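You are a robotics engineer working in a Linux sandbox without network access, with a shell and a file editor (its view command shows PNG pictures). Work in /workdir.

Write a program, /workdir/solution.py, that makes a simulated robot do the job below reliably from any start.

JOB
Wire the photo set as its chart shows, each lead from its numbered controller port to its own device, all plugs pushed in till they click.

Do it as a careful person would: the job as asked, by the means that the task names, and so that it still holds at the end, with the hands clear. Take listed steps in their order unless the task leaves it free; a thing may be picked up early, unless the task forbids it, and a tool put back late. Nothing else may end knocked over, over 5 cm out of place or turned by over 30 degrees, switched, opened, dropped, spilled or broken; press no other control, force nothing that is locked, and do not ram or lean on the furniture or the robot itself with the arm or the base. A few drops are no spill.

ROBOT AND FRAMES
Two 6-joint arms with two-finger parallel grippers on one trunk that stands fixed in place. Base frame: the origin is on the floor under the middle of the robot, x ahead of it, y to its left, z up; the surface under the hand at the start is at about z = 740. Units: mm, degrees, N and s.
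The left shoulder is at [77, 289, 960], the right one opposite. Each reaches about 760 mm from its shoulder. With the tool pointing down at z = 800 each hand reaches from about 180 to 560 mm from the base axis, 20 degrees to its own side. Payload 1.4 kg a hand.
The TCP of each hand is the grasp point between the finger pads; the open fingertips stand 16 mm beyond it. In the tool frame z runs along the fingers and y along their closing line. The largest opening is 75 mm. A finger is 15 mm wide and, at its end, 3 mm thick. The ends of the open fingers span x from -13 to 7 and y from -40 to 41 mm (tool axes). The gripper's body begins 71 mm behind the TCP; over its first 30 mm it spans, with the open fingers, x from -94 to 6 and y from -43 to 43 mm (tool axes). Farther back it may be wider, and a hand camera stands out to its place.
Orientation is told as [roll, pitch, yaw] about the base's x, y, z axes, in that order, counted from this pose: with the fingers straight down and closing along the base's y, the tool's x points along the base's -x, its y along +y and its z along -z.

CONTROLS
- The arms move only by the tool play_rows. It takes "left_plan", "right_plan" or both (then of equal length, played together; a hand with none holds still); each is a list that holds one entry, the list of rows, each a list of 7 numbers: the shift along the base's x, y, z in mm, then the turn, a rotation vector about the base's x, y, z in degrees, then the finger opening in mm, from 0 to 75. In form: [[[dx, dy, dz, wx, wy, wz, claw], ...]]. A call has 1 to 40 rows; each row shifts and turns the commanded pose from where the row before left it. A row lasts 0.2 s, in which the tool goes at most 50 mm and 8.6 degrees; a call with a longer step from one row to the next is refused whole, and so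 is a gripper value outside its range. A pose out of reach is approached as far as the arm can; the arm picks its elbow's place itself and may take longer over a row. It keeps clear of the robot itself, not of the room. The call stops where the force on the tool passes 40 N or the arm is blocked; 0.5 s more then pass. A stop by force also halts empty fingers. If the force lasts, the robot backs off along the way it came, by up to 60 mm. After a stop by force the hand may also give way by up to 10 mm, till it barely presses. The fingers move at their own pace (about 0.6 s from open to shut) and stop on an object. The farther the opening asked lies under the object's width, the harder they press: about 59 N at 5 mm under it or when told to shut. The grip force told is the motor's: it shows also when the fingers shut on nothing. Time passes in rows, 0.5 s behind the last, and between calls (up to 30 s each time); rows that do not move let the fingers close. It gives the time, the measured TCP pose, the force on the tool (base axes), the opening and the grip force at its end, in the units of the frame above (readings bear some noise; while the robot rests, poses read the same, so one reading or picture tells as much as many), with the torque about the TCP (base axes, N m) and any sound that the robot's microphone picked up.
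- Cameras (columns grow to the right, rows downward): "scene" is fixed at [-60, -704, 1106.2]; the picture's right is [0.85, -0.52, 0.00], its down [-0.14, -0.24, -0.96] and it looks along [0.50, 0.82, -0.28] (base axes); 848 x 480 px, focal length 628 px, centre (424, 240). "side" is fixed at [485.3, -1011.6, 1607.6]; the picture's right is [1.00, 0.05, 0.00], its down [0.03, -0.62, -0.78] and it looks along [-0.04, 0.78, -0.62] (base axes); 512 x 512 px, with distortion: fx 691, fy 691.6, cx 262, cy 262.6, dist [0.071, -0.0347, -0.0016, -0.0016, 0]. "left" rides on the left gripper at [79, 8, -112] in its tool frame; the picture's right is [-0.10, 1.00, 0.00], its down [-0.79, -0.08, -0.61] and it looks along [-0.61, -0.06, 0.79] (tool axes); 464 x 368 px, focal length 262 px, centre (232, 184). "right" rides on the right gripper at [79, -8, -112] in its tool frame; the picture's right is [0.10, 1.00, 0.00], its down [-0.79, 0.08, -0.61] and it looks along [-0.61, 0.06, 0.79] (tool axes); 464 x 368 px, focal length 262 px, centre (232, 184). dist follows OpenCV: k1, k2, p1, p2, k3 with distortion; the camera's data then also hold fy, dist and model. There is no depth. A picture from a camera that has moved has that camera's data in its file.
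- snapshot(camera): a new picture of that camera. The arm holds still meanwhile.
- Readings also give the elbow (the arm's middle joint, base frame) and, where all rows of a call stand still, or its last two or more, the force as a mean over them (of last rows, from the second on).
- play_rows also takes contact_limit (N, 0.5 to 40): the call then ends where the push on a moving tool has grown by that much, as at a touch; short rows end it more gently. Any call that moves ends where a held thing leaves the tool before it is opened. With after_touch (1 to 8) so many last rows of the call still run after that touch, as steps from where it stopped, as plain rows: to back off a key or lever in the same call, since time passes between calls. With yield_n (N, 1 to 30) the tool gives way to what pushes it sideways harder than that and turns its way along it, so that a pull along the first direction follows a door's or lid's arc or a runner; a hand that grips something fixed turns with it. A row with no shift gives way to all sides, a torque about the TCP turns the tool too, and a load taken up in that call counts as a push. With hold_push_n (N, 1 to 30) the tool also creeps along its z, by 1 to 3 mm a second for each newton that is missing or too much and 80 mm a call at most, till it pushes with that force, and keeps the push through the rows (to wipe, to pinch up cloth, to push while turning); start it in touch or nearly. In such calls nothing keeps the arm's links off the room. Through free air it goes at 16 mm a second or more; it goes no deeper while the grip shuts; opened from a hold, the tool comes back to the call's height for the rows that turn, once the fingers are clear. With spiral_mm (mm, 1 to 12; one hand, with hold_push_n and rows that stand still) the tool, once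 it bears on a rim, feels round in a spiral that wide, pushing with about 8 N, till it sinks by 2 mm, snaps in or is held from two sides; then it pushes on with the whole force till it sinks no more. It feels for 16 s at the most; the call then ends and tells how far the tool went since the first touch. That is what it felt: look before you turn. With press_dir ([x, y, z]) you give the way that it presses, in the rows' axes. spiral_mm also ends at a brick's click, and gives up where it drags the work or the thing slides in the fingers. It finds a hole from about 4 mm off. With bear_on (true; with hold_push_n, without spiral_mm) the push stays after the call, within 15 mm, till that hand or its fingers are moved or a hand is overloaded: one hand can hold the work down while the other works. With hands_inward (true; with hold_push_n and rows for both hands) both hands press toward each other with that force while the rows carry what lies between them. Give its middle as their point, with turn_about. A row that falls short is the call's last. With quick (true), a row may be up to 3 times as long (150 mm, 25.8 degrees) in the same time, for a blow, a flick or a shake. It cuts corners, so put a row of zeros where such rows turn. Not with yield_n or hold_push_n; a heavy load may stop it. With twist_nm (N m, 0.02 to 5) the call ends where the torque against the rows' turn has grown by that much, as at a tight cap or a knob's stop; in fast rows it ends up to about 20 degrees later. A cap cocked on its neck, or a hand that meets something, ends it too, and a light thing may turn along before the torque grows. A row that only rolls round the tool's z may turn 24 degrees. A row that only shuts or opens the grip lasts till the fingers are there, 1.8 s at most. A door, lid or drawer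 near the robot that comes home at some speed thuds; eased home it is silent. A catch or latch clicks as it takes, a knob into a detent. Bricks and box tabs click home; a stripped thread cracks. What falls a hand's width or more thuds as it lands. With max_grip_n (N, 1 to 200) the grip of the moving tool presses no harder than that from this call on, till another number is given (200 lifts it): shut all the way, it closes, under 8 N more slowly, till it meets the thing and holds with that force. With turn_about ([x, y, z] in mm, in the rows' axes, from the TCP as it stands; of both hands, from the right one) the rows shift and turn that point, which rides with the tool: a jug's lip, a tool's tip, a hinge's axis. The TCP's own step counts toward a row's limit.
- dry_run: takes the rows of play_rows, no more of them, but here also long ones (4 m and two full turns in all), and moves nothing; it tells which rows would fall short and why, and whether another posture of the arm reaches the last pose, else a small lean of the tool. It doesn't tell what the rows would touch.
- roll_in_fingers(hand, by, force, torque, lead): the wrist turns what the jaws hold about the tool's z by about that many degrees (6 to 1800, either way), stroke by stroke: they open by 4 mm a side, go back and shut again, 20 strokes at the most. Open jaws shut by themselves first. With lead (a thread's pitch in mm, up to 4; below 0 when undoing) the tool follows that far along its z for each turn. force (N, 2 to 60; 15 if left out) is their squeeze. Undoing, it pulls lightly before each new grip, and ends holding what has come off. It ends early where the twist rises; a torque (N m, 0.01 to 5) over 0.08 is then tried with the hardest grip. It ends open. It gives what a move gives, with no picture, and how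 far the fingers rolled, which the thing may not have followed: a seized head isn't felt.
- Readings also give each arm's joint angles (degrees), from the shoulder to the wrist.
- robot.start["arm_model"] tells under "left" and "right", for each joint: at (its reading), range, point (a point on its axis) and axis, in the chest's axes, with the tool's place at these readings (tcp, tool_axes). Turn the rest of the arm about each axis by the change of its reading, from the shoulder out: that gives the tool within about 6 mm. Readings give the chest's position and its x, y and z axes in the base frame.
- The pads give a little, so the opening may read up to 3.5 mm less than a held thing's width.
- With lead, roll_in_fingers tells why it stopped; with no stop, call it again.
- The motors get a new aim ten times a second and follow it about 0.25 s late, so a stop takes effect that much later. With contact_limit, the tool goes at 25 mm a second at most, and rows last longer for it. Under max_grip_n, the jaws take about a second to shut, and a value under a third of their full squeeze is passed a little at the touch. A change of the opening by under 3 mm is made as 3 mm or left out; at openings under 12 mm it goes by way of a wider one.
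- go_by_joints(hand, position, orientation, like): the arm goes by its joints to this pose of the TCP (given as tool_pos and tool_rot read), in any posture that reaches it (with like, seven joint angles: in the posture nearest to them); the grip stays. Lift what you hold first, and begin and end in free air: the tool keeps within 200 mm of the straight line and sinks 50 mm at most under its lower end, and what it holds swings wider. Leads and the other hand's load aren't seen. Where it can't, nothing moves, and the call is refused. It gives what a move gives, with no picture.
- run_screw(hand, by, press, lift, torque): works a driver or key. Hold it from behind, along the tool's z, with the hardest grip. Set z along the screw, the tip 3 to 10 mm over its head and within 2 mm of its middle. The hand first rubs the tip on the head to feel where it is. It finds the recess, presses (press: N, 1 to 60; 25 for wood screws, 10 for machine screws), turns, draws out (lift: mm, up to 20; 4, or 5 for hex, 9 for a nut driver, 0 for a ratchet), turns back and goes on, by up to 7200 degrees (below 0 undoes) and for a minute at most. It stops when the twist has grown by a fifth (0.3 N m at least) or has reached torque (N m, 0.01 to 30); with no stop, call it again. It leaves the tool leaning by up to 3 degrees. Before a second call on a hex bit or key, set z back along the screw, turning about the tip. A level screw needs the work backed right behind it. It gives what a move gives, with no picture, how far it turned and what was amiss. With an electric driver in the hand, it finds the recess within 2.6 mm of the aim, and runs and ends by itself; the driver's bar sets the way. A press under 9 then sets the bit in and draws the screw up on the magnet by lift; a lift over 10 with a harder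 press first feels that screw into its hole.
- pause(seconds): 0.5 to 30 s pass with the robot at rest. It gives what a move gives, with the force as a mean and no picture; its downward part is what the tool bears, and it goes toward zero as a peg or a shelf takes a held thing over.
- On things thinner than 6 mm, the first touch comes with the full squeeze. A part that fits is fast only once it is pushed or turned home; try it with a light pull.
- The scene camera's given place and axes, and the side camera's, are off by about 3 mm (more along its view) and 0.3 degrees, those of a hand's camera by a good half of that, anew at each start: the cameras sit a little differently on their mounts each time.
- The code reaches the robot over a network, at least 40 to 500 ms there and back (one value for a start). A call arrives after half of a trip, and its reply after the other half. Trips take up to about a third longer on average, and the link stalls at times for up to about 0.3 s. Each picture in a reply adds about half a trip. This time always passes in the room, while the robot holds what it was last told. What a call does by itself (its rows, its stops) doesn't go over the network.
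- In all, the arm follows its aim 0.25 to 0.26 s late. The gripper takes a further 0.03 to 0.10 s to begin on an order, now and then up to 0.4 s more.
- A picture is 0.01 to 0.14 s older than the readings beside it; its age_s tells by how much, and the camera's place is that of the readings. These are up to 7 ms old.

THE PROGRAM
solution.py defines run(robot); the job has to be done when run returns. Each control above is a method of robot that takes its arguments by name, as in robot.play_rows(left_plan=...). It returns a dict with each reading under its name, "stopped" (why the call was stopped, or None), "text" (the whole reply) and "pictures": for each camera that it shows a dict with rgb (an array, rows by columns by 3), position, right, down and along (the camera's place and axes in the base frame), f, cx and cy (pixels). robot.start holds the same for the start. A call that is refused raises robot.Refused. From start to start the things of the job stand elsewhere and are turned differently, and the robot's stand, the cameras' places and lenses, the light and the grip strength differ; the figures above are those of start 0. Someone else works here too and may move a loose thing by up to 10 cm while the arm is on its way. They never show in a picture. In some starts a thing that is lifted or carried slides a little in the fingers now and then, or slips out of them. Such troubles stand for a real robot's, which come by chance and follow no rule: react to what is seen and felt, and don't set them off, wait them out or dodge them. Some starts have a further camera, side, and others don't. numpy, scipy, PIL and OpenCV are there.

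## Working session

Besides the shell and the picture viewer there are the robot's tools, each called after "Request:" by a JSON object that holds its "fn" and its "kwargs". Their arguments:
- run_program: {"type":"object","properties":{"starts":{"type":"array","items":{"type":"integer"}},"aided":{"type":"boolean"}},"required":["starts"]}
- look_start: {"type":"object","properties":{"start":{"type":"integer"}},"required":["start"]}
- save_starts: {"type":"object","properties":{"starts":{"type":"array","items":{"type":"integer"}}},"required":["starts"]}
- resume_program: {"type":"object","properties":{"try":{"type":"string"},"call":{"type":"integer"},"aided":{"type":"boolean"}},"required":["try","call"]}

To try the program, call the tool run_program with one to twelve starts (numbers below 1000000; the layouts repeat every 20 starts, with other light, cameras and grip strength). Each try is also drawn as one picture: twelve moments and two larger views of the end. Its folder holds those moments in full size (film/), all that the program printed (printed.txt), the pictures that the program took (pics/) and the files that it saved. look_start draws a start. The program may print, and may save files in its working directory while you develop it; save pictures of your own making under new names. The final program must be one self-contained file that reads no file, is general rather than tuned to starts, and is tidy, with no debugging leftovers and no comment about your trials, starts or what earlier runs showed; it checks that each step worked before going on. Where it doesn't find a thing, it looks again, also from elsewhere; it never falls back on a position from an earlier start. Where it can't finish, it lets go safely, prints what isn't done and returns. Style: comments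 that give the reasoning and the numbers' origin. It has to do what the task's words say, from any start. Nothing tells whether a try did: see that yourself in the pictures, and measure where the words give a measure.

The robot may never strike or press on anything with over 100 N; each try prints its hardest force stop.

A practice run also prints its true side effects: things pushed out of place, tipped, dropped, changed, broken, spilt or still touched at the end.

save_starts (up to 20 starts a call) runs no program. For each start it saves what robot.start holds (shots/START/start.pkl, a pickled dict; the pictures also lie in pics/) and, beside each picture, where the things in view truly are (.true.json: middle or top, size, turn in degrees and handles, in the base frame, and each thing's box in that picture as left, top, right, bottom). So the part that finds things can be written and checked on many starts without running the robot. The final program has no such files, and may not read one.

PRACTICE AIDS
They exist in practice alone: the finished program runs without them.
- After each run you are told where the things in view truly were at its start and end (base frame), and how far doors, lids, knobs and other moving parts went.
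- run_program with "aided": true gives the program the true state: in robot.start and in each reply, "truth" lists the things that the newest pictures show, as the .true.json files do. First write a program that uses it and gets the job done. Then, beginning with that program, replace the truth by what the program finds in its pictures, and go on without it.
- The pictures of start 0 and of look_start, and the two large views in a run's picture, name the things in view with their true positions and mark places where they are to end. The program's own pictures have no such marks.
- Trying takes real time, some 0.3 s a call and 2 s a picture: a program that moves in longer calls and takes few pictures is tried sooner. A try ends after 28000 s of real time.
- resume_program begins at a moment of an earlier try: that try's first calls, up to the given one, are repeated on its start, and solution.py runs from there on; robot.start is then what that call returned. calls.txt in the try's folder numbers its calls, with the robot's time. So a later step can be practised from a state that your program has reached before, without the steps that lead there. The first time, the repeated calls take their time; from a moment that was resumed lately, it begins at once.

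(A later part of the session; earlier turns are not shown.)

```bash
cd /workdir && cat -n solution.py | sed -n 860,1290p
```

```text
   860	                   *np.sum(counts, 0))
   861	
   862	    def first_guess(self, view, cov):
   863	        """A rough calibration from one view: the best turn of the hand, up to 8 degrees."""
   864	        slopes = self.aim(view, self.cal, np.zeros(6))[:, :len(self.cal)]
   865	        points, normals, tangents, _ = set_outline(view.place, step=8)
   866	        pixels, sides = view.across(points, normals, tangents)
   867	        keep = (np.abs(pixels - view.centre) < view.centre + 40).all(1)
   868	        turns = grid(span(8, 0.7), span(8, 0.7), span(7, 1.4)) @ view.axes
   869	        rotations = np.array([turn(vector) for vector in turns])
   870	        pivot = view.place + 137 * view.axes[2]               # about the fingertips
   871	        places = pivot + rotations @ (view.place - pivot)
   872	        local = (points[keep] - places[:, None]) @ rotations @ view.axes.T
   873	        best = view.edge_votes([view.pixels(local)], sides[keep]).argmax()
   874	        doubt = slopes @ cov @ slopes.T + np.diag([10.0, 10, 10, 1, 1, 1]) ** 2
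   875	        change = np.r_[places[best] - view.place, turns[best]]
   876	        return self.cal + cov @ slopes.T @ np.linalg.solve(doubt, change)
   877	
   878	    def calibrate(self, views):
   879	        """The first calibration.  Each view gives a guess; the one that leads to the best fit
   880	        of all views wins.  Tells whether the set was really seen: half its outline has to fit."""
   881	        guesses = [self.fit([view], WIDE[:-2], self.first_guess(view, self.cov), self.cov).cal
   882	                   for view in views]
   883	        best = max((self.fit(views, WIDE, guess, self.cov) for guess in guesses),
   884	                   key=lambda fit: fit.fitting)
   885	        if best.fitting < 0.5 * best.seen + 50:
   886	            return False
   887	        self.cal, self.cov = best.cal, best.cov
   888	        for view, local in zip(views, best.offsets):
   889	            self.aim(view, self.cal, local)
   890	        return True
   891	
   892	    def look(self):
   893	        """A picture that also corrects the calibration, if half of the set's outline fits in it.
   894	        A good fit takes in three quarters.  Below that it searches more widely, and well below
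   895	        it first takes the picture again: the soft arm may not have come to rest."""
   896	        view = self.snap()
   897	        best = self.fit([view], NARROW, self.cal, self.cov)
   898	        if best.fitting < 0.65 * best.seen:
   899	            self.read(self.robot.pause(seconds=0.5))
   900	            view = self.snap()
   901	            best = self.fit([view], NARROW, self.cal, self.cov)
   902	        if best.fitting < 0.75 * best.seen:
   903	            wider = self.fit([view], WIDEST, self.cal, self.cov)
   904	            best = wider if wider.fitting > 1.1 * best.fitting else best
   905	        if best.fitting > 0.5 * best.seen + 8:
   906	            self.cal, self.cov, self.local = best.cal, best.cov, best.offsets[0]
   907	        elif best.seen > 60:                     # enough to search afresh, for this posture only
   908	            best = self.fit([view], WIDE, self.first_guess(view, LOOSE), LOOSE)
   909	            if best.fitting > 0.5 * best.seen + 8:
   910	                self.local = best.offsets[0] + (best.cal - self.cal)[ZERO]
   911	        self.aim(view, self.cal, self.local)
   912	        return view
   913	
   914	
   915	# -------------------------------------------------------------------- handling the plugs
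   916	
   917	# Opening to leave a plug, or to take one that lies askew.  Else the fingers come down 19 mm
   918	# apart: with 4 mm to spare on each side, they seldom catch a cable that lies beside it.
   919	OPEN, SLIM = 24, 19
   920	# What the fingers read on a plug alone (about 10.9); a miss or a second plug reads otherwise.
   921	ON_PLUG = (9.5, 12.3)
   922	# Scores of a plug's fit in a picture: a clear one has 0.55 to 0.9, a half hidden one less,
   923	# and crossing cables or the odd patch of a pale box up to 0.5.
   924	CLEAR, SEEN = 0.53, 0.4
   925	# The hand leans back by one of these, or its body would meet the boxes before the plug does.
   926	TILTS = [35, 39, 42]
   927	# Beyond this lean, the camera would be on the table before the fingertips.
   928	MOST_TILT = 46
   929	# The leaning pads' hold is centred 3 mm behind GRIP.  Half of that is made up, since a plug
   930	# that is held far back can swivel in the fingers; the rest keeps the hand off the boxes.
   931	FORWARD = 1.5
   932	
   933	# How a plug is held: its height over GRIP, and the hand's tilt that levels it.
   934	Held = namedtuple("Held", "height tilt")
   935	
   936	
   937	def raised(pose, height):
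   938	    return pose + np.r_[height * Z, 0, 0, 0]
   939	
   940	
   941	def backed(pose, length):
   942	    """A pose drawn back along the fingers."""
   943	    return pose - np.r_[length * attitude(*pose[3:]) @ Z, 0, 0, 0]
   944	
   945	
   946	def heading(plug):
   947	    return np.degrees(np.arctan2(plug.axis[1], plug.axis[0]))
   948	
   949	
   950	def pitch_of(plug):
   951	    return np.degrees(np.arcsin(plug.axis[2]))
   952	
   953	
   954	def levelled(plug):
   955	    return Plug(np.r_[plug.middle[:2], PLUG_RADIUS], unit(plug.axis * [1, 1, 0]), plug.score)
   956	
   957	
   958	def spare_place(name):
   959	    """A pose for laying a plug down, well before a socket."""
   960	    return np.array([-100, SOCKETS[name].y, PLUG_RADIUS, 0, 0, TILTS[0]])
   961	
   962	
   963	class Aim:
   964	    """Places a held plug by the tip of its pin, counted from a socket's mouth."""
   965	
   966	    def __init__(self, name, held, roll, tilt):
   967	        self.name, self.roll, self.tilt = name, roll, tilt
   968	        self.pin = 9 if SOCKETS[name].wide else 13.5
   969	        self.tip = attitude(0, 0, held.tilt).T @ [PLUG_HALF + self.pin, 0, held.height]
   970	        self.point = GRIP + self.tip
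   971	
   972	    def pose(self, place, rock=np.zeros(3)):
   973	        rotation = turn(rock) @ attitude(0, self.roll, self.tilt)
   974	        return np.r_[mouth(self.name) + place - rotation @ self.tip, angles_of(rotation)]
   975	
   976	    def place(self, frame):
   977	        return frame[0] + frame[1] @ self.tip - mouth(self.name)
   978	
   979	
   980	class Hand(Arm):
   981	    """An arm with the skills of the job."""
   982	
   983	    def __init__(self, *arguments):
   984	        super().__init__(*arguments)
   985	        self.calibrated, self.table, self.last_seen = False, None, {}
   986	        self.setbacks = 0                # with the plug that is being worked on
   987	
   988	    def park(self):
   989	        """High and to its own side, out of the other arm's way."""
   990	        place = np.array([290, 450 * self.outward, 930]) - self.cal[ORIGIN]
   991	        return self.travel(np.r_[place, 0, 0, 10])
   992	
   993	    def first_fit(self, poses):
   994	        """The first of some poses that the arm can take with room to spare, in a list."""
   995	        fitting = (pose for pose in poses if self.fits(np.array(pose, float), hand_skin(OPEN), 12))
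   996	        return [np.array(pose, float) for pose in itertools.islice(fitting, 1)]
   997	
   998	    def overviews(self):
   999	        """From 320 mm up, the camera takes in 500 mm of the row and the table before it."""
  1000	        return [pose for y in (330, 160, -10) for pose in self.first_fit(
  1001	            (-225, self.outward * y, 195, 0, 0, tilt) for tilt in (3, 12, 20))]
  1002	
  1003	    def above(self, place):
  1004	        """A pose that shows a place from nearly straight above, if there is one.  The hand faces
  1005	        along the row, so that its body stays off the lights and its fingers hide nothing near
  1006	        the boxes.  To a far place it has to lean back."""
  1007	        return self.first_fit(
  1008	            (np.clip(place[0], -230, back), place[1] + (10 + 3 * tilt) * self.outward, 125,
  1009	             -yaw * self.outward, 0, tilt)
  1010	            for back, yaw, tilt in itertools.product((-85, -115, -145), (80, 60, 40), (0, 12, 24)))
  1011	
  1012	    def survey(self):
  1013	        """Calibrates on the overviews and on nearer views with the wrist in working postures,
  1014	        and notes where the leads lie.  Tells whether it could."""
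  1015	        out = self.outward
  1016	        near = [(-110, 100 * out, 130, -70 * out, 0, 0),
  1017	                (-120, 30 * out, 85, 0, -15 * out, 35),
  1018	                (-140, 170 * out, 95, -30 * out, 10 * out, 38),
  1019	                (-140, 300 * out, 100, 10 * out, 0, 33)]
  1020	        self.gap = OPEN
  1021	        for shift in (0, -25):
  1022	            views = [self.snap() for pose in self.overviews() + near
  1023	                     if self.travel(np.add(pose, [shift, shift, 0, 0, 0, 0]))]
  1024	            if views and self.calibrate(views):
  1025	                for colour in COLOURS:
  1026	                    plugs = [plug for view in views[:3] for plug in self.lying(view, colour)]
  1027	                    if plugs:
  1028	                        self.last_seen[colour] = max(plugs, key=lambda plug: plug.score).middle
  1029	                self.calibrated = True
  1030	                break
  1031	        return self.calibrated
  1032	
  1033	    # ---- finding
  1034	
  1035	    def likeness(self, view, colour):
  1036	        table = view.table_hue()
  1037	        self.table = self.table if table is None else table
  1038	        return view.likeness(colour, self.table)
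  1039	
  1040	    def hide_seated(self, view):
  1041	        """From above, a plug in a socket could pass for one on the table."""
  1042	        view.cover([mouth(name) + grid((-36.0, 4), (-6, 6), (-6, 6)) for name in self.home], 2)
  1043	        return view
  1044	
  1045	    def lying(self, view, colour):
  1046	        return [plug for plug in view.find_lying(self.likeness(view, colour)) if plug.score > SEEN]
  1047	
  1048	    def find(self, colour, duds=()):
  1049	        """Looks for a lead's loose plugs where they were last seen, then all over, till one
  1050	        shows clearly.  Duds are places to pass over.  Gives the best view and its plugs."""
  1051	        place = self.last_seen.get(colour, np.array([-120.0, 170 * self.outward, 0]))
  1052	        spots = sorted(grid([-120.0], span(400, 200)), key=lambda spot: abs(spot[1] - place[1]))
  1053	        wide = sorted(self.overviews(), key=lambda pose: abs(pose[1] - place[1]))
  1054	        best = None, []
  1055	        for pose in itertools.chain(self.above(place), wide, *map(self.above, spots[:4])):
  1056	            if self.travel(pose):
  1057	                view = self.hide_seated(self.look())
  1058	                plugs = [plug for plug in self.lying(view, colour)
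  1059	                         if all(np.linalg.norm(plug.middle - dud) > 12 for dud in duds)]
  1060	                if plugs and plugs[0].score > CLEAR:
  1061	                    return view, [plug for plug in plugs if plug.score > CLEAR]
  1062	                if plugs and not (best[1] and best[1][0].score > plugs[0].score):
  1063	                    best = view, plugs[:1]
  1064	        return best
  1065	
  1066	    # ---- picking up
  1067	
  1068	    def plan_grasp(self, plug, tilt, way=0, swing=24):
  1069	        """The pose that takes a plug with the fingertips on the table, or None; with way 180, from
  1070	        its front.  Near a box or the wrist's limit the hand leans aside or turns by up to swing
  1071	        degrees; the closing fingers then turn the plug.  One that lies beneath a finished plug
  1072	        is left alone: lifted, it would wind its cable round that."""
  1073	        body = plug.middle + np.outer(np.arange(-23, 14, 6), plug.axis)
  1074	        if any(((body[:, 0] > -45) & (np.abs(body[:, 1] - SOCKETS[name].y) < 10)).any()
  1075	               for name in self.home):
  1076	            return None
  1077	        place = plug.middle + FORWARD * plug.axis
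  1078	        choices = sorted(grid(span(swing, 8), span(15, 5)), key=lambda c: abs(c[0]) + 2 * abs(c[1]))
  1079	        for room, (yaw, roll) in itertools.product((8, 4), choices):
  1080	            pose = np.r_[place[:2], PLUG_RADIUS, wrap(heading(plug) + way + yaw), roll,
  1081	                         min(tilt + pitch_of(plug) * (not way), MOST_TILT)]
  1082	            if all(self.fits(raised(pose, height), hand_skin(OPEN), room) for height in (0, 50)):
  1083	                return pose
  1084	        return None
  1085	
  1086	    def hover(self, colour, plug, plan, wary):
  1087	        """Looks at a plug from 35 mm over the pose that plan gives for it.  What the camera
  1088	        shows from there hardly depends on the calibration.  Gives the plug as it lies now, or
  1089	        None if it keeps moving away.  One that does not show clearly may have been moved, so
  1090	        the wary get None; else it is taken to lie as it was seen from above."""
  1091	        for _ in range(3):
  1092	            pose = plan(plug)
  1093	            if pose is None:                     # the caller has to move it first
  1094	                return plug
  1095	            if not self.travel(raised(pose, 35)):
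  1096	                return None
  1097	            view, before = self.hide_seated(self.look()), plug
  1098	            like = self.likeness(view, colour)
  1099	            plug = view.fit_pitch(like, view.fit_lying(like, levelled(plug), 9, 15))
  1100	            if plug.score < CLEAR:
  1101	                return None if wary else before
  1102	            if np.linalg.norm((plug.middle - before.middle)[:2]) < 7:
  1103	                return plug
  1104	        return None
  1105	
  1106	    def close(self):
  1107	        """Shuts gently, so that a plug can settle, and only then with the whole force.
  1108	        Tells whether there is one plug between the fingers."""
  1109	        self.grip(0, max_grip_n=20)
  1110	        if ON_PLUG[0] < self.opening() < ON_PLUG[1] + 4:
  1111	            self.grip(0, max_grip_n=200)
  1112	        return self.holds()
  1113	
  1114	    def holds(self):
  1115	        return self.gap == 0 and ON_PLUG[0] < self.opening() < ON_PLUG[1]
  1116	
  1117	    def crossed(self, view, colour, plug):
  1118	        """Whether another lead that is plugged in lies where the fingers will take a plug.
  1119	        5 % of that area are 6 mm of cable."""
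  1120	        spots = grid(span(16, 1), span(8, 1)) @ [plug.axis, np.cross(Z, plug.axis)]
  1121	        pixels = view.project(plug.middle + spots + 7 * Z)
  1122	        return any((sample(self.likeness(view, other), pixels) * view.shows(pixels)).mean() > 0.05
  1123	                   for other in set(self.home.values()) - {colour})
  1124	
  1125	    def pick(self, plug, pose, wide=False, slide=False):
  1126	        """Takes a plug off the table.  Tells how it sits in the fingers, or None.  Coming from
  1127	        above, the fingers could straddle a cable that crosses the plug and lock it in.  So with
  1128	        slide they come down behind the strain relief, push such a cable ahead, and draw the plug
  1129	        out from under it."""
  1130	        back = np.r_[-levelled(plug).axis, 0, 0, 0]
  1131	        slide = slide and self.fits(pose + 60 * back, hand_skin(OPEN), 4)
  1132	        way_in = [(40, 35), (40, 3), (0, 3)] if slide else [(0, 8)]           # behind, above
  1133	        askew = abs(wrap(2 * (pose[3] - heading(plug)))) > 10
  1134	        self.gap = OPEN + 3 * askew if wide or askew or slide else SLIM
  1135	        # The table sets the height; 4.5 N keep the fingertips on it against the arm's friction.
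  1136	        if not (all(self.move(raised(pose + far * back, high), 8) for far, high in way_in)
  1137	                and self.move(raised(pose, -1), 3, -4.5 * Z) and self.close()):
  1138	            self.let_go()
  1139	            return None
  1140	        # The pads' give leaves a plug about 1.5 mm higher than it lay.
  1141	        held = Held(plug.middle[2] - PLUG_RADIUS + 1.5, self.pose()[5] - pitch_of(plug))
  1142	        if slide:
  1143	            self.move(raised(pose + 60 * back, 12), 8)
  1144	        self.move(raised(self.pose(), 55), 14)
  1145	        return held
  1146	
  1147	    def carries(self, colour, held):
  1148	        """Whether the plug is still in the fingers, and no other lead's was taken for it."""
  1149	        view = self.look()
  1150	        shares = {name: view.held_share(self.likeness(view, name), self.frame(), held.tilt)
  1151	                  for name in COLOURS}
  1152	        return self.holds() and shares[colour] > max(shares.values()) - 0.4
  1153	
  1154	    def let_go(self):
  1155	        """Takes the push off, opens, and draws the fingers back along themselves."""
  1156	        self.follow([self.links()] * 3)
  1157	        self.grip(OPEN)
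  1158	        self.move(backed(self.pose(), 35), 10)
  1159	
  1160	    def lay_down(self, colour, pose):
  1161	        """Lays the held plug down at a pose, or nearby if the hand cannot get there."""
  1162	        x, y, _, yaw = self.pose()[:4]
  1163	        for spot in (pose, np.r_[min(x, -85), y, PLUG_RADIUS, yaw, 0, pose[5]]):
  1164	            if self.holds() and self.travel(raised(spot, 25)):
  1165	                self.move(raised(spot, -1), 5, -3 * Z)
  1166	                break
  1167	        self.last_seen[colour] = self.pose()[:3]
  1168	        self.let_go()
  1169	
  1170	    def clear_places(self, colour, view, plug):
  1171	        """Where a plug could be laid instead, the best first: free of leads, near, and turned well
  1172	        toward the boxes, since its cable turns it part of the way back.  Gives each place with
  1173	        the turn that leads to it."""
  1174	        clutter, options = np.max([self.likeness(view, name) for name in COLOURS], 0), []
  1175	        anchors = [mouth(name) for name in self.home if self.home[name] == colour]
  1176	        for angle, dx, dy in grid(-np.sign(heading(plug)) * np.array([0, 25, 50, 80]),
  1177	                                  [40, 0, -40, -70, -100], span(60, 30)):
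  1178	            goal = Plug(plug.middle + [dx, dy, 0], turn(angle * Z) @ plug.axis, 1)
  1179	            # The shortest lead has slack within 220 mm of its socket; the table ends at -250.
  1180	            slack = all(np.linalg.norm(goal.middle - anchor)
  1181	                        <= max(220, np.linalg.norm(plug.middle - anchor)) for anchor in anchors)
  1182	            if slack and -215 < goal.middle[0] < -55:
  1183	                spots = grid(span(24, 2), span(16, 2)) @ [goal.axis, np.cross(Z, goal.axis)]
  1184	                pixels = view.project(goal.middle + spots)
  1185	                cover = np.where(view.shows(pixels), sample(clutter, pixels), 0.08).mean()
  1186	                cost = cover + (np.hypot(dx, dy) + abs(heading(goal))) / 1000
  1187	                options.append((cost, angle, goal))
  1188	        return [option[1:] for option in sorted(options, key=lambda option: option[0])]
  1189	
  1190	    def relocate(self, colour, view, plug, tilt, wary):
  1191	        """Moves a plug that cannot be taken as its socket needs: takes it any way that the hand
  1192	        fits, and lays it where it can.  Tells whether it did."""
  1193	        plug = levelled(plug)
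  1194	        plans = [functools.partial(self.plan_grasp, tilt=lean, way=way, swing=swing)
  1195	                 for swing in (8, 24) for lean in (15, 0, 32) for way in (0, 180)]
  1196	        starts = [(plan, pose) for plan in plans if (pose := plan(plug)) is not None]
  1197	        goals = (option for option in self.clear_places(colour, view, plug)
  1198	                 if starts and self.plan_grasp(option[1], tilt, swing=0) is not None)
  1199	        for angle, goal in goals:
  1200	            for plan, start in starts:
  1201	                end = np.r_[goal.middle, start[3] + angle, 0, start[5]]
  1202	                if self.fits(end, hand_skin(OPEN), 8) and abs(end[3]) < 180:
  1203	                    plug = self.hover(colour, plug, plan, wary)
  1204	                    start = None if plug is None else plan(plug)
  1205	                    if start is None or self.pick(plug, start) is None:
  1206	                        return False
  1207	                    self.lay_down(colour, end)
  1208	                    return True
  1209	        return False
  1210	
  1211	    def pairings(self, plugs, names):
  1212	        """The ways to go on, as (plug, socket, tilt), the best first.  A lead's first plug goes to
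  1213	        the farther socket, or it would swing the second one in beneath itself.  The plug nearer
  1214	        to the boxes is rather for the device (named first), so that the cable does not cross."""
  1215	        plugs = sorted(plugs[:len(names)], key=lambda plug: -plug.middle[0])
  1216	        middle = np.mean([plug.middle for plug in plugs], 0)
  1217	        name = max(names, key=lambda name: abs(SOCKETS[name].y - middle[1]))
  1218	        tilt = self.stance(name, TILTS)[1]
  1219	        return [(plug, name, tilt) for plug in (plugs if name == names[0] else plugs[::-1])]
  1220	
  1221	    def fetch(self, colour, names):
  1222	        """Gets hold of one of a lead's loose plugs, for one of its open sockets.  Gives the socket,
  1223	        the hold, and the pose where the plug lay; or None."""
  1224	        tried = []
  1225	        for attempt in range(8):
  1226	            # After two vain tries a place is passed over; after five the plugs are given up.
  1227	            duds = [place for place in tried if sum(np.linalg.norm(place - tried, axis=1) < 12) > 1]
  1228	            view, plugs = self.find(colour, duds) if len(tried) < 5 else (None, [])
  1229	            if not plugs:
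  1230	                break
  1231	            options = self.pairings(plugs, names)
  1232	            plug, name, tilt = min(options, key=lambda way: self.plan_grasp(way[0], way[2]) is None)
  1233	            self.last_seen[colour] = np.mean([option[0].middle for option in options], 0)
  1234	            plan = functools.partial(self.plan_grasp, tilt=tilt)
  1235	            seen = self.hover(colour, plug, plan, attempt == 0)
  1236	            if seen is None:
  1237	                continue
  1238	            if (pose := plan(seen)) is None:
  1239	                if self.relocate(colour, view, seen, tilt, attempt == 0):
  1240	                    continue
  1241	            else:
  1242	                slide = self.setbacks > 1 or self.crossed(view, colour, seen)
  1243	                held = self.pick(seen, pose, len(tried) % 2, slide and len(tried) < 3)
  1244	                if held is not None:
  1245	                    if self.carries(colour, held):
  1246	                        return name, held, pose
  1247	                    self.lay_down(colour, pose)
  1248	            tried.append(plug.middle)
  1249	        return None
  1250	
  1251	    # ---- plugging in
  1252	
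  1253	    def stance(self, name, tilts):
  1254	        """The roll and tilt that best keep the hand's body off the lights and the camera with
  1255	        the plug home, and the room that they leave.  The rocking needs 18 mm of it, and an
  1256	        elbow bent by 60 degrees; at a far port the hand leans toward its shoulder for that."""
  1257	        skin, options = hand_skin(12), [(-np.inf, 0, tilts[0], 0)]
  1258	        for roll, tilt in grid(span(40, 5), tilts):
  1259	            pose = np.r_[mouth(name) - PLUG_HALF * X, 0, roll, tilt]
  1260	            links = self.links_for(pose)
  1261	            if links is not None and (self.within(links, 8) == links).all():
  1262	                room = self.room(links, skin[skin[:, 2] < -45])
  1263	                merit = min(room, 18) + 0.1 * min(links[2], 60) - 0.05 * abs(roll) - 0.2 * tilt
  1264	                options.append((merit, roll, tilt, room))
  1265	        return max(options)[1:]
  1266	
  1267	    def aim_at(self, name, held):
  1268	        """The aim that levels the plug; or, if that leaves no room, nearly levels it."""
  1269	        for off in (0, 2, -2, 4, -4, 7, -7):
  1270	            roll, tilt, room = self.stance(name, [held.tilt + off])
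  1271	            if room > 8:
  1272	                return Aim(name, held, roll, tilt)
  1273	        return None
  1274	
  1275	    def rock(self, aim, place, force, nod=4.0):
  1276	        """Pushes the plug at a place.  Pushed straight it jams half way; circling twice by 4
  1277	        degrees about its tip it walks in.  A push of over 12 N ends within the call, since the
  1278	        robot takes an arm that stands under it for blocked.  Gives where the tip is then."""
  1279	        phases, swell = np.arange(1, 21) * np.pi / 5, ramp(10 - np.abs(np.arange(-9, 11)), 0, 3)
  1280	        rocks = swell[:, None] * np.c_[0 * phases, nod * np.cos(phases), 4 * np.sin(phases)]
  1281	        path = [self.links()]
  1282	        for rock in rocks:
  1283	            links = self.links_for(aim.pose(place, rock), path[-1])
  1284	            path.append(path[-1] if links is None else links)
  1285	        easing = list(np.linspace(force, 12 * np.sign(force), 4)[1:]) * (abs(force) > 12)
  1286	        forces = np.outer([force] * len(rocks) + easing, X)
  1287	        self.follow(path[1:] + path[-1:] * len(easing), forces, aim.point)
  1288	        at = aim.place(self.frame())
  1289	        return at
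  1290	
```

```bash
cd /workdir && cat -n solution.py | sed -n '1290,$p'
```

```text
  1290	
  1291	    def seek(self, aim, width):
  1292	        """Feels for the socket: the pin bears on the box with 3 N and sweeps down and up in lanes
  1293	        1.2 mm apart (it catches from 1.7 mm off), from width mm right of the socket to the left.
  1294	        Gives the place on the box's face where the pin went in, or None."""
  1295	        lane, reach = -width, 15
  1296	        if not (self.move(aim.pose([-18, lane, 13]), 8) and self.move(aim.pose([-5, lane, 12]), 5)
  1297	                and self.move(aim.pose([1, lane, 12]), 2, 3 * X, aim.point)):
  1298	            return None
  1299	        at = aim.place(self.frame())
  1300	        faces, bias = [at[0]], np.zeros(3)       # bias: by the cable's pull and friction
  1301	        for k in range(int(2.5 * width) + 9):
  1302	            way, face = 1 if k % 2 else -1, np.median(faces)
  1303	            if not self.move(aim.pose([face + 1, lane, way * reach] - bias), 4.5, 3 * X, aim.point):
  1304	                return None
  1305	            before, at = at, aim.place(self.frame())
  1306	            if not self.holds():
  1307	                return None
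  1308	            # A pin that stays behind the hand, or sinks in, may have caught.  If so, it goes in
  1309	            # by 2 mm or more under 7 N; on the bare face it seems to by 0.3 mm.  Over 11 mm beside
  1310	            # the socket, it can only be a cable that holds the hand.
  1311	            if way * at[2] < 8.5 or at[0] > face + 2:
  1312	                place = np.array([face, at[1], at[2] - 2 * way])
  1313	                depth, aside, _ = self.rock(aim, place + 5 * X, 7)
  1314	                if self.clicked() or (depth > face + 1.5 and abs(aside) < 11):
  1315	                    return place
  1316	                reach = min(reach + 1.5, 19)
  1317	            else:
  1318	                faces.append(at[0])
  1319	            middle = (before + at) / 2
  1320	            bias = np.clip(bias + [0, 0.4 * (middle[1] - lane), 0.2 * middle[2]], -6, 6)
  1321	            if middle[1] > width + 2.5:          # the pin trails the hand by about that much
  1322	                break
  1323	            lane += 1.2 * (middle[1] < lane + 1.5)
  1324	        return None
  1325	
  1326	    def straighten(self, aim, place):
  1327	        """A plug that is held by the very fingertips can swivel in them when its pin catches.  The
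  1328	        hand then stands too low (a straight plug leaves it above -3 mm), and a push would buckle
  1329	        the plug further.  This swivels it back, and gives the place to push at; or None if the
  1330	        plug stays bent by over 25 degrees (8.5 mm), which only a new hold can mend."""
  1331	        start = aim.place(self.frame())
  1332	        if start[2] > -4.5:
  1333	            return place
  1334	        for rise in (12, 17, 22):
  1335	            self.move(aim.pose(start + rise * turn(aim.roll * X) @ Z), 3, 7 * X, aim.point)
  1336	            at = aim.place(self.frame())
  1337	            if at[2] > -1:
  1338	                break
  1339	        return np.r_[place[0], at[1:]] if at[2] > -8.5 else None
  1340	
  1341	    def push(self, aim, place):
  1342	        """Works a caught plug home, and tells whether it stayed in the socket.  The force grows
  1343	        till the click, to well over the 25 N that a plug may need, and the nodding grows in case
  1344	        the plug sits crooked in the fingers."""
  1345	        for force, nod in ((12, 4), (16, 4), (20, 4), (23, 6), (26, 8), (28, 4), (30, 6)):
  1346	            if self.clicked() or (place := self.straighten(aim, place)) is None:
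  1347	                break
  1348	            at = self.rock(aim, place + aim.pin * X, force, nod)
  1349	            # Under 12 N a pin that is in seems at least 2 mm deep, one on the bare face does not.
  1350	            inside = at[0] > place[0] + 1 and np.linalg.norm(at[1:] - place[1:]) < 9
  1351	            if not (self.clicked() or (inside and self.holds())):
  1352	                return False
  1353	            if self.reply["stopped"]:            # something else bars the way: do not force it
  1354	                break
  1355	        return True
  1356	
  1357	    def clicked(self):
  1358	        return "snap" in self.heard
  1359	
  1360	    def comes_out(self):
  1361	        """Draws back by 25 mm, which is a pull of 5 N.  Tells whether the plug came along."""
  1362	        start = self.pose()
  1363	        self.move(start - [25, 0, 0, 0, 0, 0], 6)
  1364	        return self.pose()[0] < start[0] - 13
  1365	
  1366	    def hoist(self, place, heights, yaw=0):
  1367	        """Lifts the held plug high over a place, pin upward if it can, so that its cable hangs.
  1368	        It goes in short steps, to feel a snag early.  Tells whether it got there."""
  1369	        poses = self.first_fit((min(place[0], -100), place[1], height, yaw, 0, tilt)
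  1370	                               for height in heights for tilt in (65, 50, 80, 35, 95))
  1371	        return any(self.travel(pose, 12) for pose in poses)
  1372	
  1373	    def unsnag(self, origin, goal):
  1374	        """A finished cable that lay across the held lead rides up into the fingers and holds the
  1375	        hand back.  It can slip off when the plug is hoisted where it lay, and taken over to a goal
  1376	        at that height.  Tells whether it did."""
  1377	        self.travel(raised(origin, 55))
  1378	        return self.hoist(origin, (220, 160), origin[3]) and self.hoist(goal, (220, 160))
  1379	
  1380	    def insert(self, colour, name, held, origin):
  1381	        """Takes the held plug into a socket and lets go, or else lays it down to be taken anew.
  1382	        Tells whether it is fast in the socket."""
  1383	        aim, self.heard = self.aim_at(name, held), ""
  1384	        for width in (3.6, 6, 8) if aim else ():
  1385	            # A free lead keeps the hand up to 10 mm off its place; over 15 mm is a snag.
  1386	            start = aim.pose([-35, -4, 28])
  1387	            if not self.travel(start) or np.linalg.norm((self.pose() - start)[:3]) > 15:
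  1388	                self.setbacks += 1               # counts twice, since the cable may stay there
  1389	                if self.unsnag(origin, spare_place(name)):
  1390	                    origin = spare_place(name)
  1391	                break
  1392	            if not self.carries(colour, held):
  1393	                break
  1394	            place = self.seek(aim, width)
  1395	            stayed = place is not None and self.push(aim, place)
  1396	            if self.clicked() or (not self.comes_out() and stayed):
  1397	                self.let_go()
  1398	                return True
  1399	            if stayed:                           # it was in the socket, so the hold is at fault
  1400	                break
  1401	        self.lay_down(colour, np.r_[min(origin[0], -85), origin[1:4], 0, origin[5]])
  1402	        return False
  1403	
  1404	    def regrip(self, name, out):
  1405	        """Takes hold of a plug that sits in a socket, so many mm short of home.  The fingers reach
  1406	        4 mm lower than off the table, in case it droops.  Gives the aim, or None."""
  1407	        roll, tilt, _ = self.stance(name, TILTS)
  1408	        aim, self.heard = Aim(name, Held(4, tilt), roll, tilt), ""
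  1409	        pose = aim.pose([aim.pin - out, 0, 0])
  1410	        if self.travel(backed(pose, 35)):
  1411	            self.look()
  1412	            if self.move(backed(pose, 10), 8) and self.move(pose, 3) and self.close():
  1413	                return aim
  1414	            self.let_go()
  1415	        return None
  1416	
  1417	    def press_home(self, colour, name):
  1418	        """Takes a plug anew that may have stuck half way (6 mm short), which sets the hand square
  1419	        to it, and pushes it on.  Without a click it is tried by a light pull, and laid down if it
  1420	        comes.  Tells whether it is fast."""
  1421	        aim = self.regrip(name, 6)
  1422	        if aim is None:
  1423	            return False
  1424	        self.push(aim, aim.place(self.frame()) - (aim.pin - 6) * X)
  1425	        if self.clicked() or not self.comes_out():
  1426	            self.let_go()
  1427	            return True
  1428	        self.lay_down(colour, spare_place(name))
  1429	        return False
  1430	
  1431	    def unplug(self, name):
  1432	        """Pulls a plug out again, and gives its hold or None.  A level pull would make the arm dip
  1433	        by 2.5 mm per N as the plug comes, so it is aimed upward by nearly as much."""
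  1434	        aim = self.regrip(name, 0)
  1435	        if aim is None:
  1436	            return None
  1437	        start = aim.place(self.frame())
  1438	        for force in (6, 11, 16, 20, 24):
  1439	            if self.rock(aim, start + [-5, 0, 2 * force], -force)[0] < start[0] - 25:
  1440	                self.strain = np.zeros(6)
  1441	                del self.home[name]
  1442	                return Held(4, aim.tilt)
  1443	        self.let_go()
  1444	        return None
  1445	
  1446	    def start_over(self, lead):
  1447	        """For a lead whose second plug cannot be had where it is: pulls the first one out and lifts
  1448	        it till the lead hangs free, beyond its device.  On the way down to the port, the lead is
  1449	        then laid out over the open table.  Gives what fetch gives."""
  1450	        held = self.unplug(lead.port if lead.port in self.home else lead.device)
  1451	        if held is None:
  1452	            return None
  1453	        # A lead is 250 to 300 mm longer than its sockets are apart.
  1454	        length = abs(SOCKETS[lead.device].y - SOCKETS[lead.port].y) + 300
  1455	        place = np.array([-100, SOCKETS[lead.port].y + 0.6 * length * self.outward, 0])
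  1456	        self.hoist(place, (length, 0.8 * length))
  1457	        self.last_seen[lead.colour] = place - 40 * X
  1458	        return lead.port, held, spare_place(lead.port)
  1459	
  1460	    def connect(self, lead):
  1461	        """Plugs a lead into those of its sockets that are still open.  After three setbacks
  1462	        with its second plug, the lead is begun anew."""
  1463	        colour, self.setbacks = lead.colour, 0
  1464	        for _ in range(7):
  1465	            names = [name for name in (lead.device, lead.port) if name not in self.home]
  1466	            if not names:
  1467	                return
  1468	            taken = self.fetch(colour, names) if self.setbacks < 3 or len(names) == 2 else None
  1469	            if taken is None and len(names) == 1:
  1470	                taken, self.setbacks = self.start_over(lead), 0
  1471	            if taken is None:
  1472	                return
  1473	            name = taken[0]
  1474	            if self.insert(colour, *taken) and (self.clicked() or self.press_home(colour, name)):
  1475	                self.home[name] = colour
  1476	            self.setbacks = 0 if name in self.home else self.setbacks + 1
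  1477	
  1478	    def check(self, name):
  1479	        """Looks whether a plug is still home, from two places if need be, and mends or notes what
  1480	        is amiss.  The picture is good to 3 mm, and a plug that is stuck stands 6 mm out.  One that
  1481	        cables or glare hide is trusted, unless it turns up on the table.  Tells whether all was
  1482	        well."""
  1483	        colour, fits = self.home[name], []
  1484	        for pose in self.above(mouth(name)) + self.above(mouth(name) - 35 * self.outward * Y):
  1485	            if self.travel(pose):
  1486	                view = self.look()
  1487	                fits.append(view.fit_seated(self.likeness(view, colour), name))
  1488	                if fits[-1][0] < 3.5 and fits[-1][1] > SEEN:
  1489	                    return True
  1490	        if any(score > CLEAR for _, score in fits):
  1491	            if not self.press_home(colour, name):
  1492	                del self.home[name]
  1493	            return False
  1494	        loose = sum(plug.score > CLEAR for plug in self.find(colour)[1])
  1495	        if loose + list(self.home.values()).count(colour) > 2:
  1496	            del self.home[name]
  1497	            return False
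  1498	        return True
  1499	
  1500	
  1501	# --------------------------------------------------------------------------- the chart
  1502	# It leans on a stand behind the controller.  Places on it are (down, right) from its middle,
  1503	# as measured in straightened pictures: a dark strip with the ports' numbers in rising order,
  1504	# and in each row a bar in the lead's colour that leads to a frame with the device's name.
  1505	
  1506	CHART_SLOPE, CHART_HEIGHT = 60.0, 133.0
  1507	CHART_ROWS = -54 + 43.1 * np.arange(5)
  1508	BAR_BELOW_ROW, NAME_MIDDLE = 7.5, 119.0
  1509	NAME_SIZES = [(132, 16), (132, 21), (105, 24)]          # short names are printed larger
  1510	PORTS = [name for name in SOCKETS if name.startswith("port")]
  1511	DEVICES = [name for name in SOCKETS if name not in PORTS]
  1512	Lead = namedtuple("Lead", "colour port device")
  1513	
  1514	
  1515	def on_chart(view, stand, downs, rights):
  1516	    """The pixel places of a mesh on a chart that stands at (x, y, z, yaw)."""
  1517	    axes = turn(stand[3] * Z) @ turn(-CHART_SLOPE * Y)
  1518	    mesh = grid(downs, rights).reshape(len(downs), len(rights), 2)
  1519	    return view.project(stand[:3] - mesh @ axes.T[:2])
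  1520	
  1521	
  1522	def ink(view, pixels, step):
  1523	    """From 0 to 1: how much darker each place is than the paper within 40 mm of it."""
  1524	    light, size = sample(view.tone, pixels)[..., 0], int(80 / step) | 1
  1525	    paper = cv2.morphologyEx(cv2.blur(light, (3, 3)), cv2.MORPH_CLOSE, np.ones((size, size)))
  1526	    return np.where(view.shows(pixels), ramp(paper - light, 0, 0.5), np.float32(0.25))
  1527	
  1528	
  1529	def find_chart(view):
  1530	    """Where the chart stands, and its likeness (up to 1) to the print that all rows share."""
  1531	    downs, rights = np.arange(-84, 146, 2.0), np.arange(-196, 204, 2.0)
  1532	    down, right = np.meshgrid(downs, rights, indexing="ij")
  1533	    in_row = (down - CHART_ROWS[0] + 21.5) % 43.1 - 21.5
  1534	    inside = (np.abs(down - CHART_ROWS[2]) < 108).astype(np.float32)
  1535	    pattern = inside * np.select(
  1536	        [np.abs(right + 148) < 29,                                            # strip
  1537	         (np.abs(right + 38) < 80) & (np.abs(in_row - BAR_BELOW_ROW) < 4),    # bars
  1538	         (np.abs(right + 38) < 35) & (np.abs(in_row + 8) < 8),                # their words
  1539	         (np.abs(right - NAME_MIDDLE) < 66) & (np.abs(in_row) < 9)],          # names
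  1540	        np.float32([0.9, 0.7, 0.45, 0.55]))
  1541	
  1542	    def match(stand, reach):
  1543	        """The best shift of the pattern in the plane of a stand."""
  1544	        pixels = on_chart(view, stand, *[np.arange(line[0] - more, line[-1] + more + 1, 2)
  1545	                                         for line, more in zip((downs, rights), reach)])
  1546	        scores = cv2.matchTemplate(ink(view, pixels, 2), pattern, cv2.TM_CCOEFF_NORMED)
  1547	        shift = 2 * np.array(np.unravel_index(scores.argmax(), scores.shape)) - reach
  1548	        axes = turn(stand[3] * Z) @ turn(-CHART_SLOPE * Y)
  1549	        return stand - np.r_[shift @ axes.T[:2], 0], scores.max()
  1550	
  1551	    stands = grid(np.arange(200, 380, 20.0), [0.0], [CHART_HEIGHT], span(12, 4))
  1552	    stand = max((match(stand, (24, 160)) for stand in stands), key=lambda fit: fit[1])[0]
  1553	    stands = stand + grid(span(16, 8), [0.0], [0.0], span(4, 1))
  1554	    return max((match(stand, (16, 16)) for stand in stands), key=lambda fit: fit[1])
  1555	
  1556	
  1557	def lettering(name, size):
  1558	    """A name in capitals, stretched to a size, 1 px to the mm."""
  1559	    canvas, x = np.zeros((160, 1000), np.uint8), 20
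  1560	    for word in name.upper().split():
  1561	        cv2.putText(canvas, word, (x, 120), cv2.FONT_HERSHEY_SIMPLEX, 4, 255, 11)
  1562	        x = np.flatnonzero(canvas.any(0))[-1] + 30
  1563	    left, top, width, height = cv2.boundingRect(canvas)
  1564	    word = cv2.resize(canvas[top:top + height, left:left + width].astype(np.float32), size,
  1565	                      interpolation=cv2.INTER_AREA)
  1566	    spare = np.subtract((26, 136), word.shape)
  1567	    return cv2.GaussianBlur(np.pad(word, np.c_[spare // 2, spare - spare // 2]), (0, 0), 1.5)
  1568	
  1569	
  1570	def name_score(darkness, name):
  1571	    """How well a name fits a straightened picture of a frame, up to 1."""
  1572	    return max(cv2.matchTemplate(darkness, lettering(name, size), cv2.TM_CCOEFF_NORMED).max()
  1573	               for size in NAME_SIZES)
  1574	
  1575	
  1576	def best_order(votes):
  1577	    """For each row a column of its own, so that their votes add up to the most."""
  1578	    return max(itertools.permutations(range(5)), key=lambda order: votes[range(5), order].sum())
  1579	
  1580	
  1581	def chart_votes(view):
  1582	    """For each row, how well each colour and each device's name fits it; zeros for what is
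  1583	    not in view."""
  1584	    votes = np.zeros((2, 5, 5))
  1585	    stand, score = find_chart(view)
  1586	    for row, down in enumerate(CHART_ROWS if score > 0.5 else []):
  1587	        bar, paper = (on_chart(view, stand, down + below + span(1.5, 1.5), span(70, 4) - 38)
  1588	                      for below in (BAR_BELOW_ROW, 19))
  1589	        if view.shows(bar).mean() > 0.7:
  1590	            hue = np.median(sample(view.hue, bar) - sample(view.hue, paper), (0, 1))[:2]
  1591	            # Print is paler than plastic, so only the kind of colour counts.
  1592	            kinds = unit(np.subtract(list(COLOURS.values()), COLOURS["white"]))
  1593	            votes[0, row] = 1 - np.linalg.norm(hue / max(np.linalg.norm(hue), 0.2) - kinds, axis=1)
  1594	        field = on_chart(view, stand, down + span(17, 1), NAME_MIDDLE + span(74, 1))
  1595	        if view.shows(field).all():
  1596	            dark = -np.exp(sample(view.tone, field)[..., 0])
  1597	            votes[1, row] = [name_score(dark, name) for name in DEVICES]
  1598	    return votes
  1599	
  1600	
  1601	def read_chart(hand):
  1602	    """The leads, or an empty list.  The hand looks at the chart from up to five places, till
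  1603	    every row has a colour and a name that fit by over 0.6 (well seen, they fit by over 0.75).
  1604	    Each colour and device occurs once, and a lead's two sockets are of one size."""
  1605	    votes = np.zeros((2, 5, 5))
  1606	    for y, tilt in ((0, 56.5), (-60, 60), (40, 53), (-30, 50), (0, 63)):
  1607	        if votes.max(2).min() < 0.6 and hand.travel(np.array([-40, y, 250, 0, 0, tilt])):
  1608	            votes = np.maximum(votes, chart_votes(hand.snap()))
  1609	    if (votes.max(2) < 0.6).sum(1).max() > 1:        # a single row follows from the others
  1610	        return []
  1611	    votes[1] -= [[SOCKETS[port].wide != SOCKETS[name].wide for name in DEVICES] for port in PORTS]
  1612	    return [Lead(list(COLOURS)[i], port, DEVICES[j])
  1613	            for port, i, j in zip(PORTS, best_order(votes[0]), best_order(votes[1]))]
  1614	
  1615	
  1616	# ---------------------------------------------------------------------------- the job
  1617	
  1618	def side_of(lead):
  1619	    """Each arm serves the devices on its side."""
  1620	    return "left" if SOCKETS[lead.device].y > 0 else "right"
  1621	
  1622	
  1623	def precedence(lead):
  1624	    """An arm takes its nearest device first, so that no finished cable hangs before an empty
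  1625	    socket.  The middle port comes last of all: its cable could cover either arm's plugs."""
  1626	    return SOCKETS[lead.port].y == 0, side_of(lead) == "left", abs(SOCKETS[lead.device].y)
  1627	
  1628	
  1629	def take_turn(robot, hands, side):
  1630	    """Parks the other arm, and gives this one, or None if it cannot make out the set."""
  1631	    for other in hands.values():
  1632	        if other is not hands[side]:
  1633	            other.park()
  1634	    hand = hands[side]
  1635	    if hand.calibrated or hand.survey():
  1636	        return hand
  1637	    hand.park()
  1638	    hand.cal[ORIGIN] = locate_set({name: robot.snapshot(camera=name)["pictures"][name]
  1639	                                   for name in FIXED_CAMERAS if name in robot.start["pictures"]})
  1640	    return hand if hand.survey() else None
  1641	
  1642	
  1643	def run(robot):
  1644	    """Reads the chart, connects its leads, checks them, and leaves the hands clear."""
  1645	    origin, home, leads, sound = locate_set(robot.start["pictures"]), {}, [], set()
  1646	    hands = {side: Hand(robot, side, origin, home) for side in ("right", "left")}
  1647	    for side in ("right", "left", "right"):
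  1648	        if not leads and (hand := take_turn(robot, hands, side)):
  1649	            leads = sorted(read_chart(hand), key=precedence)
  1650	    # A round connects what is open and then looks at every plug.  It ends the job only if all
  1651	    # were home untouched, since mending one plug can disturb another.
  1652	    for _ in range(4):
  1653	        unfinished = [lead for lead in leads if lead.port not in home or lead.device not in home]
  1654	        for side, own in itertools.groupby(unfinished, side_of):
  1655	            if hand := take_turn(robot, hands, side):
  1656	                for lead in own:
  1657	                    hand.connect(lead)
  1658	        sound = set()
  1659	        for side in hands:
  1660	            names = [name for lead in leads if side_of(lead) == side
  1661	                     for name in (lead.port, lead.device)]
  1662	            if hand := take_turn(robot, hands, side):
  1663	                sound |= {name for name in sorted(names, key=lambda name: SOCKETS[name].y)
  1664	                          if name in home and hand.check(name)}
  1665	        if len(sound) == 2 * len(leads):
  1666	            break
  1667	    for hand in hands.values():
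  1668	        hand.park()
  1669	    if not leads:
  1670	        print("Not done: the set was not found, or its chart could not be read.")
  1671	    for lead in leads:
  1672	        missing = " and ".join(name for name in (lead.port, lead.device) if name not in sound)
  1673	        print(f"{lead.port} to {lead.device}, {lead.colour}:",
  1674	              f"NOT DONE at {missing}" if missing else "done")
```

```bash
cd /workdir && grep -n -B3 -A2 "return at" src/4_hand.py; cat sh.sh; ./sh.sh 024_start118 78 96 220; echo ------; ./sh.sh 024_start124 314 330 220
```

```text
380-        self.follow(path[1:] + path[-1:] * len(easing), forces, aim.point)
381-        at = aim.place(self.frame())
382-        trace("PUSH", force, at, self.pose()[3:] - [0, aim.roll, aim.tilt], self.heard, self.reply[self.side + "_contact_force"], self.opening(), peek(self, aim.name))
383:        return at
384-
385-    def seek(self, aim, width):
#!/bin/bash
# sh.sh run_start from to [width]
awk -F'[/ ]' -v a=$2 -v b=$3 '$2>=a && $2<=b' /workdir/runs/$1/out.txt | tr -s ' ' | sed 's/array//g; s/stopped in row//; s/\[ /[/g; s/ \]/]/g; s/\.0\b//g; s/\.\([] ,]\)/\1/g; s/^[0-9]*\///' | cut -c1-${4:-150}
78 move [-31.8 -78.2 58.2 -0.3 -0.9 35.1] miss [1.1 -2.4 -2.4 -0.1 -0.2 -0.1] 
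78 RESULT white port 5 True
80 travel right [-132.2 -204.7 125 80 0 0] 0 18.05 miss [-1.1 1 0.6 -0.2 0.3 -0.4] 
81 #18 look 107 131 rings 2 shift [0.2 0.2 -0.3 -0 -0 0]
81 found white [([-113, -171], 15, 0.73, None)]
82 travel right [-111.8 -171 40.8 15 0 35] 0 54 miss [-4.2 -2.3 -3.8 0.1 0.1 -0.7] 
83 #19 look 222 253 rings 1 shift [0.4 -0.1 0.5 0 -0.1 0.1]
83 close white [-113.8 -172.3 5.8] 15 0 0.71 None
84 move [-112.3 -171.9 13.8 15 0 35] miss [-1.5 1.6 -0.4 0.1 0.2 -0.3] 
85 move [-112.3 -171.9 4.8 15 0 35] miss [1.1 1 8.7 0 0.2 0.8] 
87 STOPPED  1 (right hand): the force on the tool passed its limit at 45 N (the reading [-0.6, 0.1, 2]
87 GRIP 0 40.8 [-108.6 -170 14 15.2 0.6 36.8]
90 move [-128.6 -175.7 42.6 15.3 0.8 37] miss [1.5 -0.8 1.2 0.2 -0.1 0.2] 
91 travel right [-113.3 -181.4 125 80 0 0] 0 54 miss [-4 -1.5 -1.1 0.1 0.2 -0.4] 
92 #20 look 104 129 rings 1 shift [0.1 -0.2 -0.1 -0 -0 -0]
92 found white [([-98, -188], -44, 0.75, None)]
93 travel right [-96.7 -188.7 40.8 -44.2 0 35] 0 54 miss [-0.9 1.7 -1.9 0.1 -0 -0.5] 
94 RETAKE 69 116
96 #22 look 65 115 rings 2 shift [0.6 -0.2 0.4 -0.1 0.1 0.1]
96 close white [-97.6 -187.5 5.8] -43.67 0 0.71 None
------
314 move [-36.8 -374 51.9 0.3 39 36.7] miss [1.5 -1.4 0.4 0.2 -0.4 0.5] 
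314 RESULT blue main light True
316 travel right [-186 -128.6 125 80 0 0] 1 30.11 miss [0.3 -0.6 1.9 0.4 -0.1 -0.3] 
317 #57 look 90 101 rings 0 shift [-0.1 0.1 0.1 0.2 0 -0]
317 found blue [([-204, -109], 62, 0.87, None)]
318 travel right [-203.4 -107.2 40.8 61.8 0 35] 0 54 miss [-5.6 -0.5 -1.7 0.2 0.3 -0.9] 
319 #58 look 96 114 rings 0 shift [0.5 -1.4 -0.4 -0.3 -0.1 -0.2]
319 close blue [-205 -108.3 5.8] 61.33 0 0.83 None
320 move [-204.3 -107 13.8 61.3 0 35] miss [-2.5 -1.2 -1.5 -0.3 0.2 -0.5] 
321 STOPPED  3 (right hand): the force on the tool passed its limit at 40 N (the reading [-0.5, -0.9, 3.3]
321 move [-204.3 -107 4.8 61.3 0 35] miss [-3.1 -1.7 2.7 -0.1 0.3 -0.9] FAILED
324 move [-216.4 -125.9 36.6 61.2 0.5 34.2] miss [3.7 3.5 3.2 0.2 -0.3 1.5] 
325 travel right [-204.1 -118.6 125 80 0 0] 0 54 miss [1.8 -0.6 -0.3 -0.1 -0.1 -0] 
326 #59 look 71 80 rings 0 shift [-0.2 -0.2 0 0 0 -0]
326 found blue [([-204, -108], 62, 0.86, None)]
327 travel right [-203.5 -106.8 40.8 62.2 0 35] 0 54 miss [-3.1 -0.6 -1.2 0.3 0.2 -0.4] 
328 #60 look 86 103 rings 0 shift [-1 -0.5 -0.6 0.2 0 -0.2]
328 close blue [-204.7 -108.9 5.8] 62.67 0 0.84 None
329 move [-204 -107.5 13.8 62.7 0 35] miss [-0.4 1.3 -0.6 0.1 -0.2 0.1] 
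330 move [-204 -107.5 4.8 62.7 0 35] miss [-2.1 1 2.5 0.2 0.1 0.4] 
```

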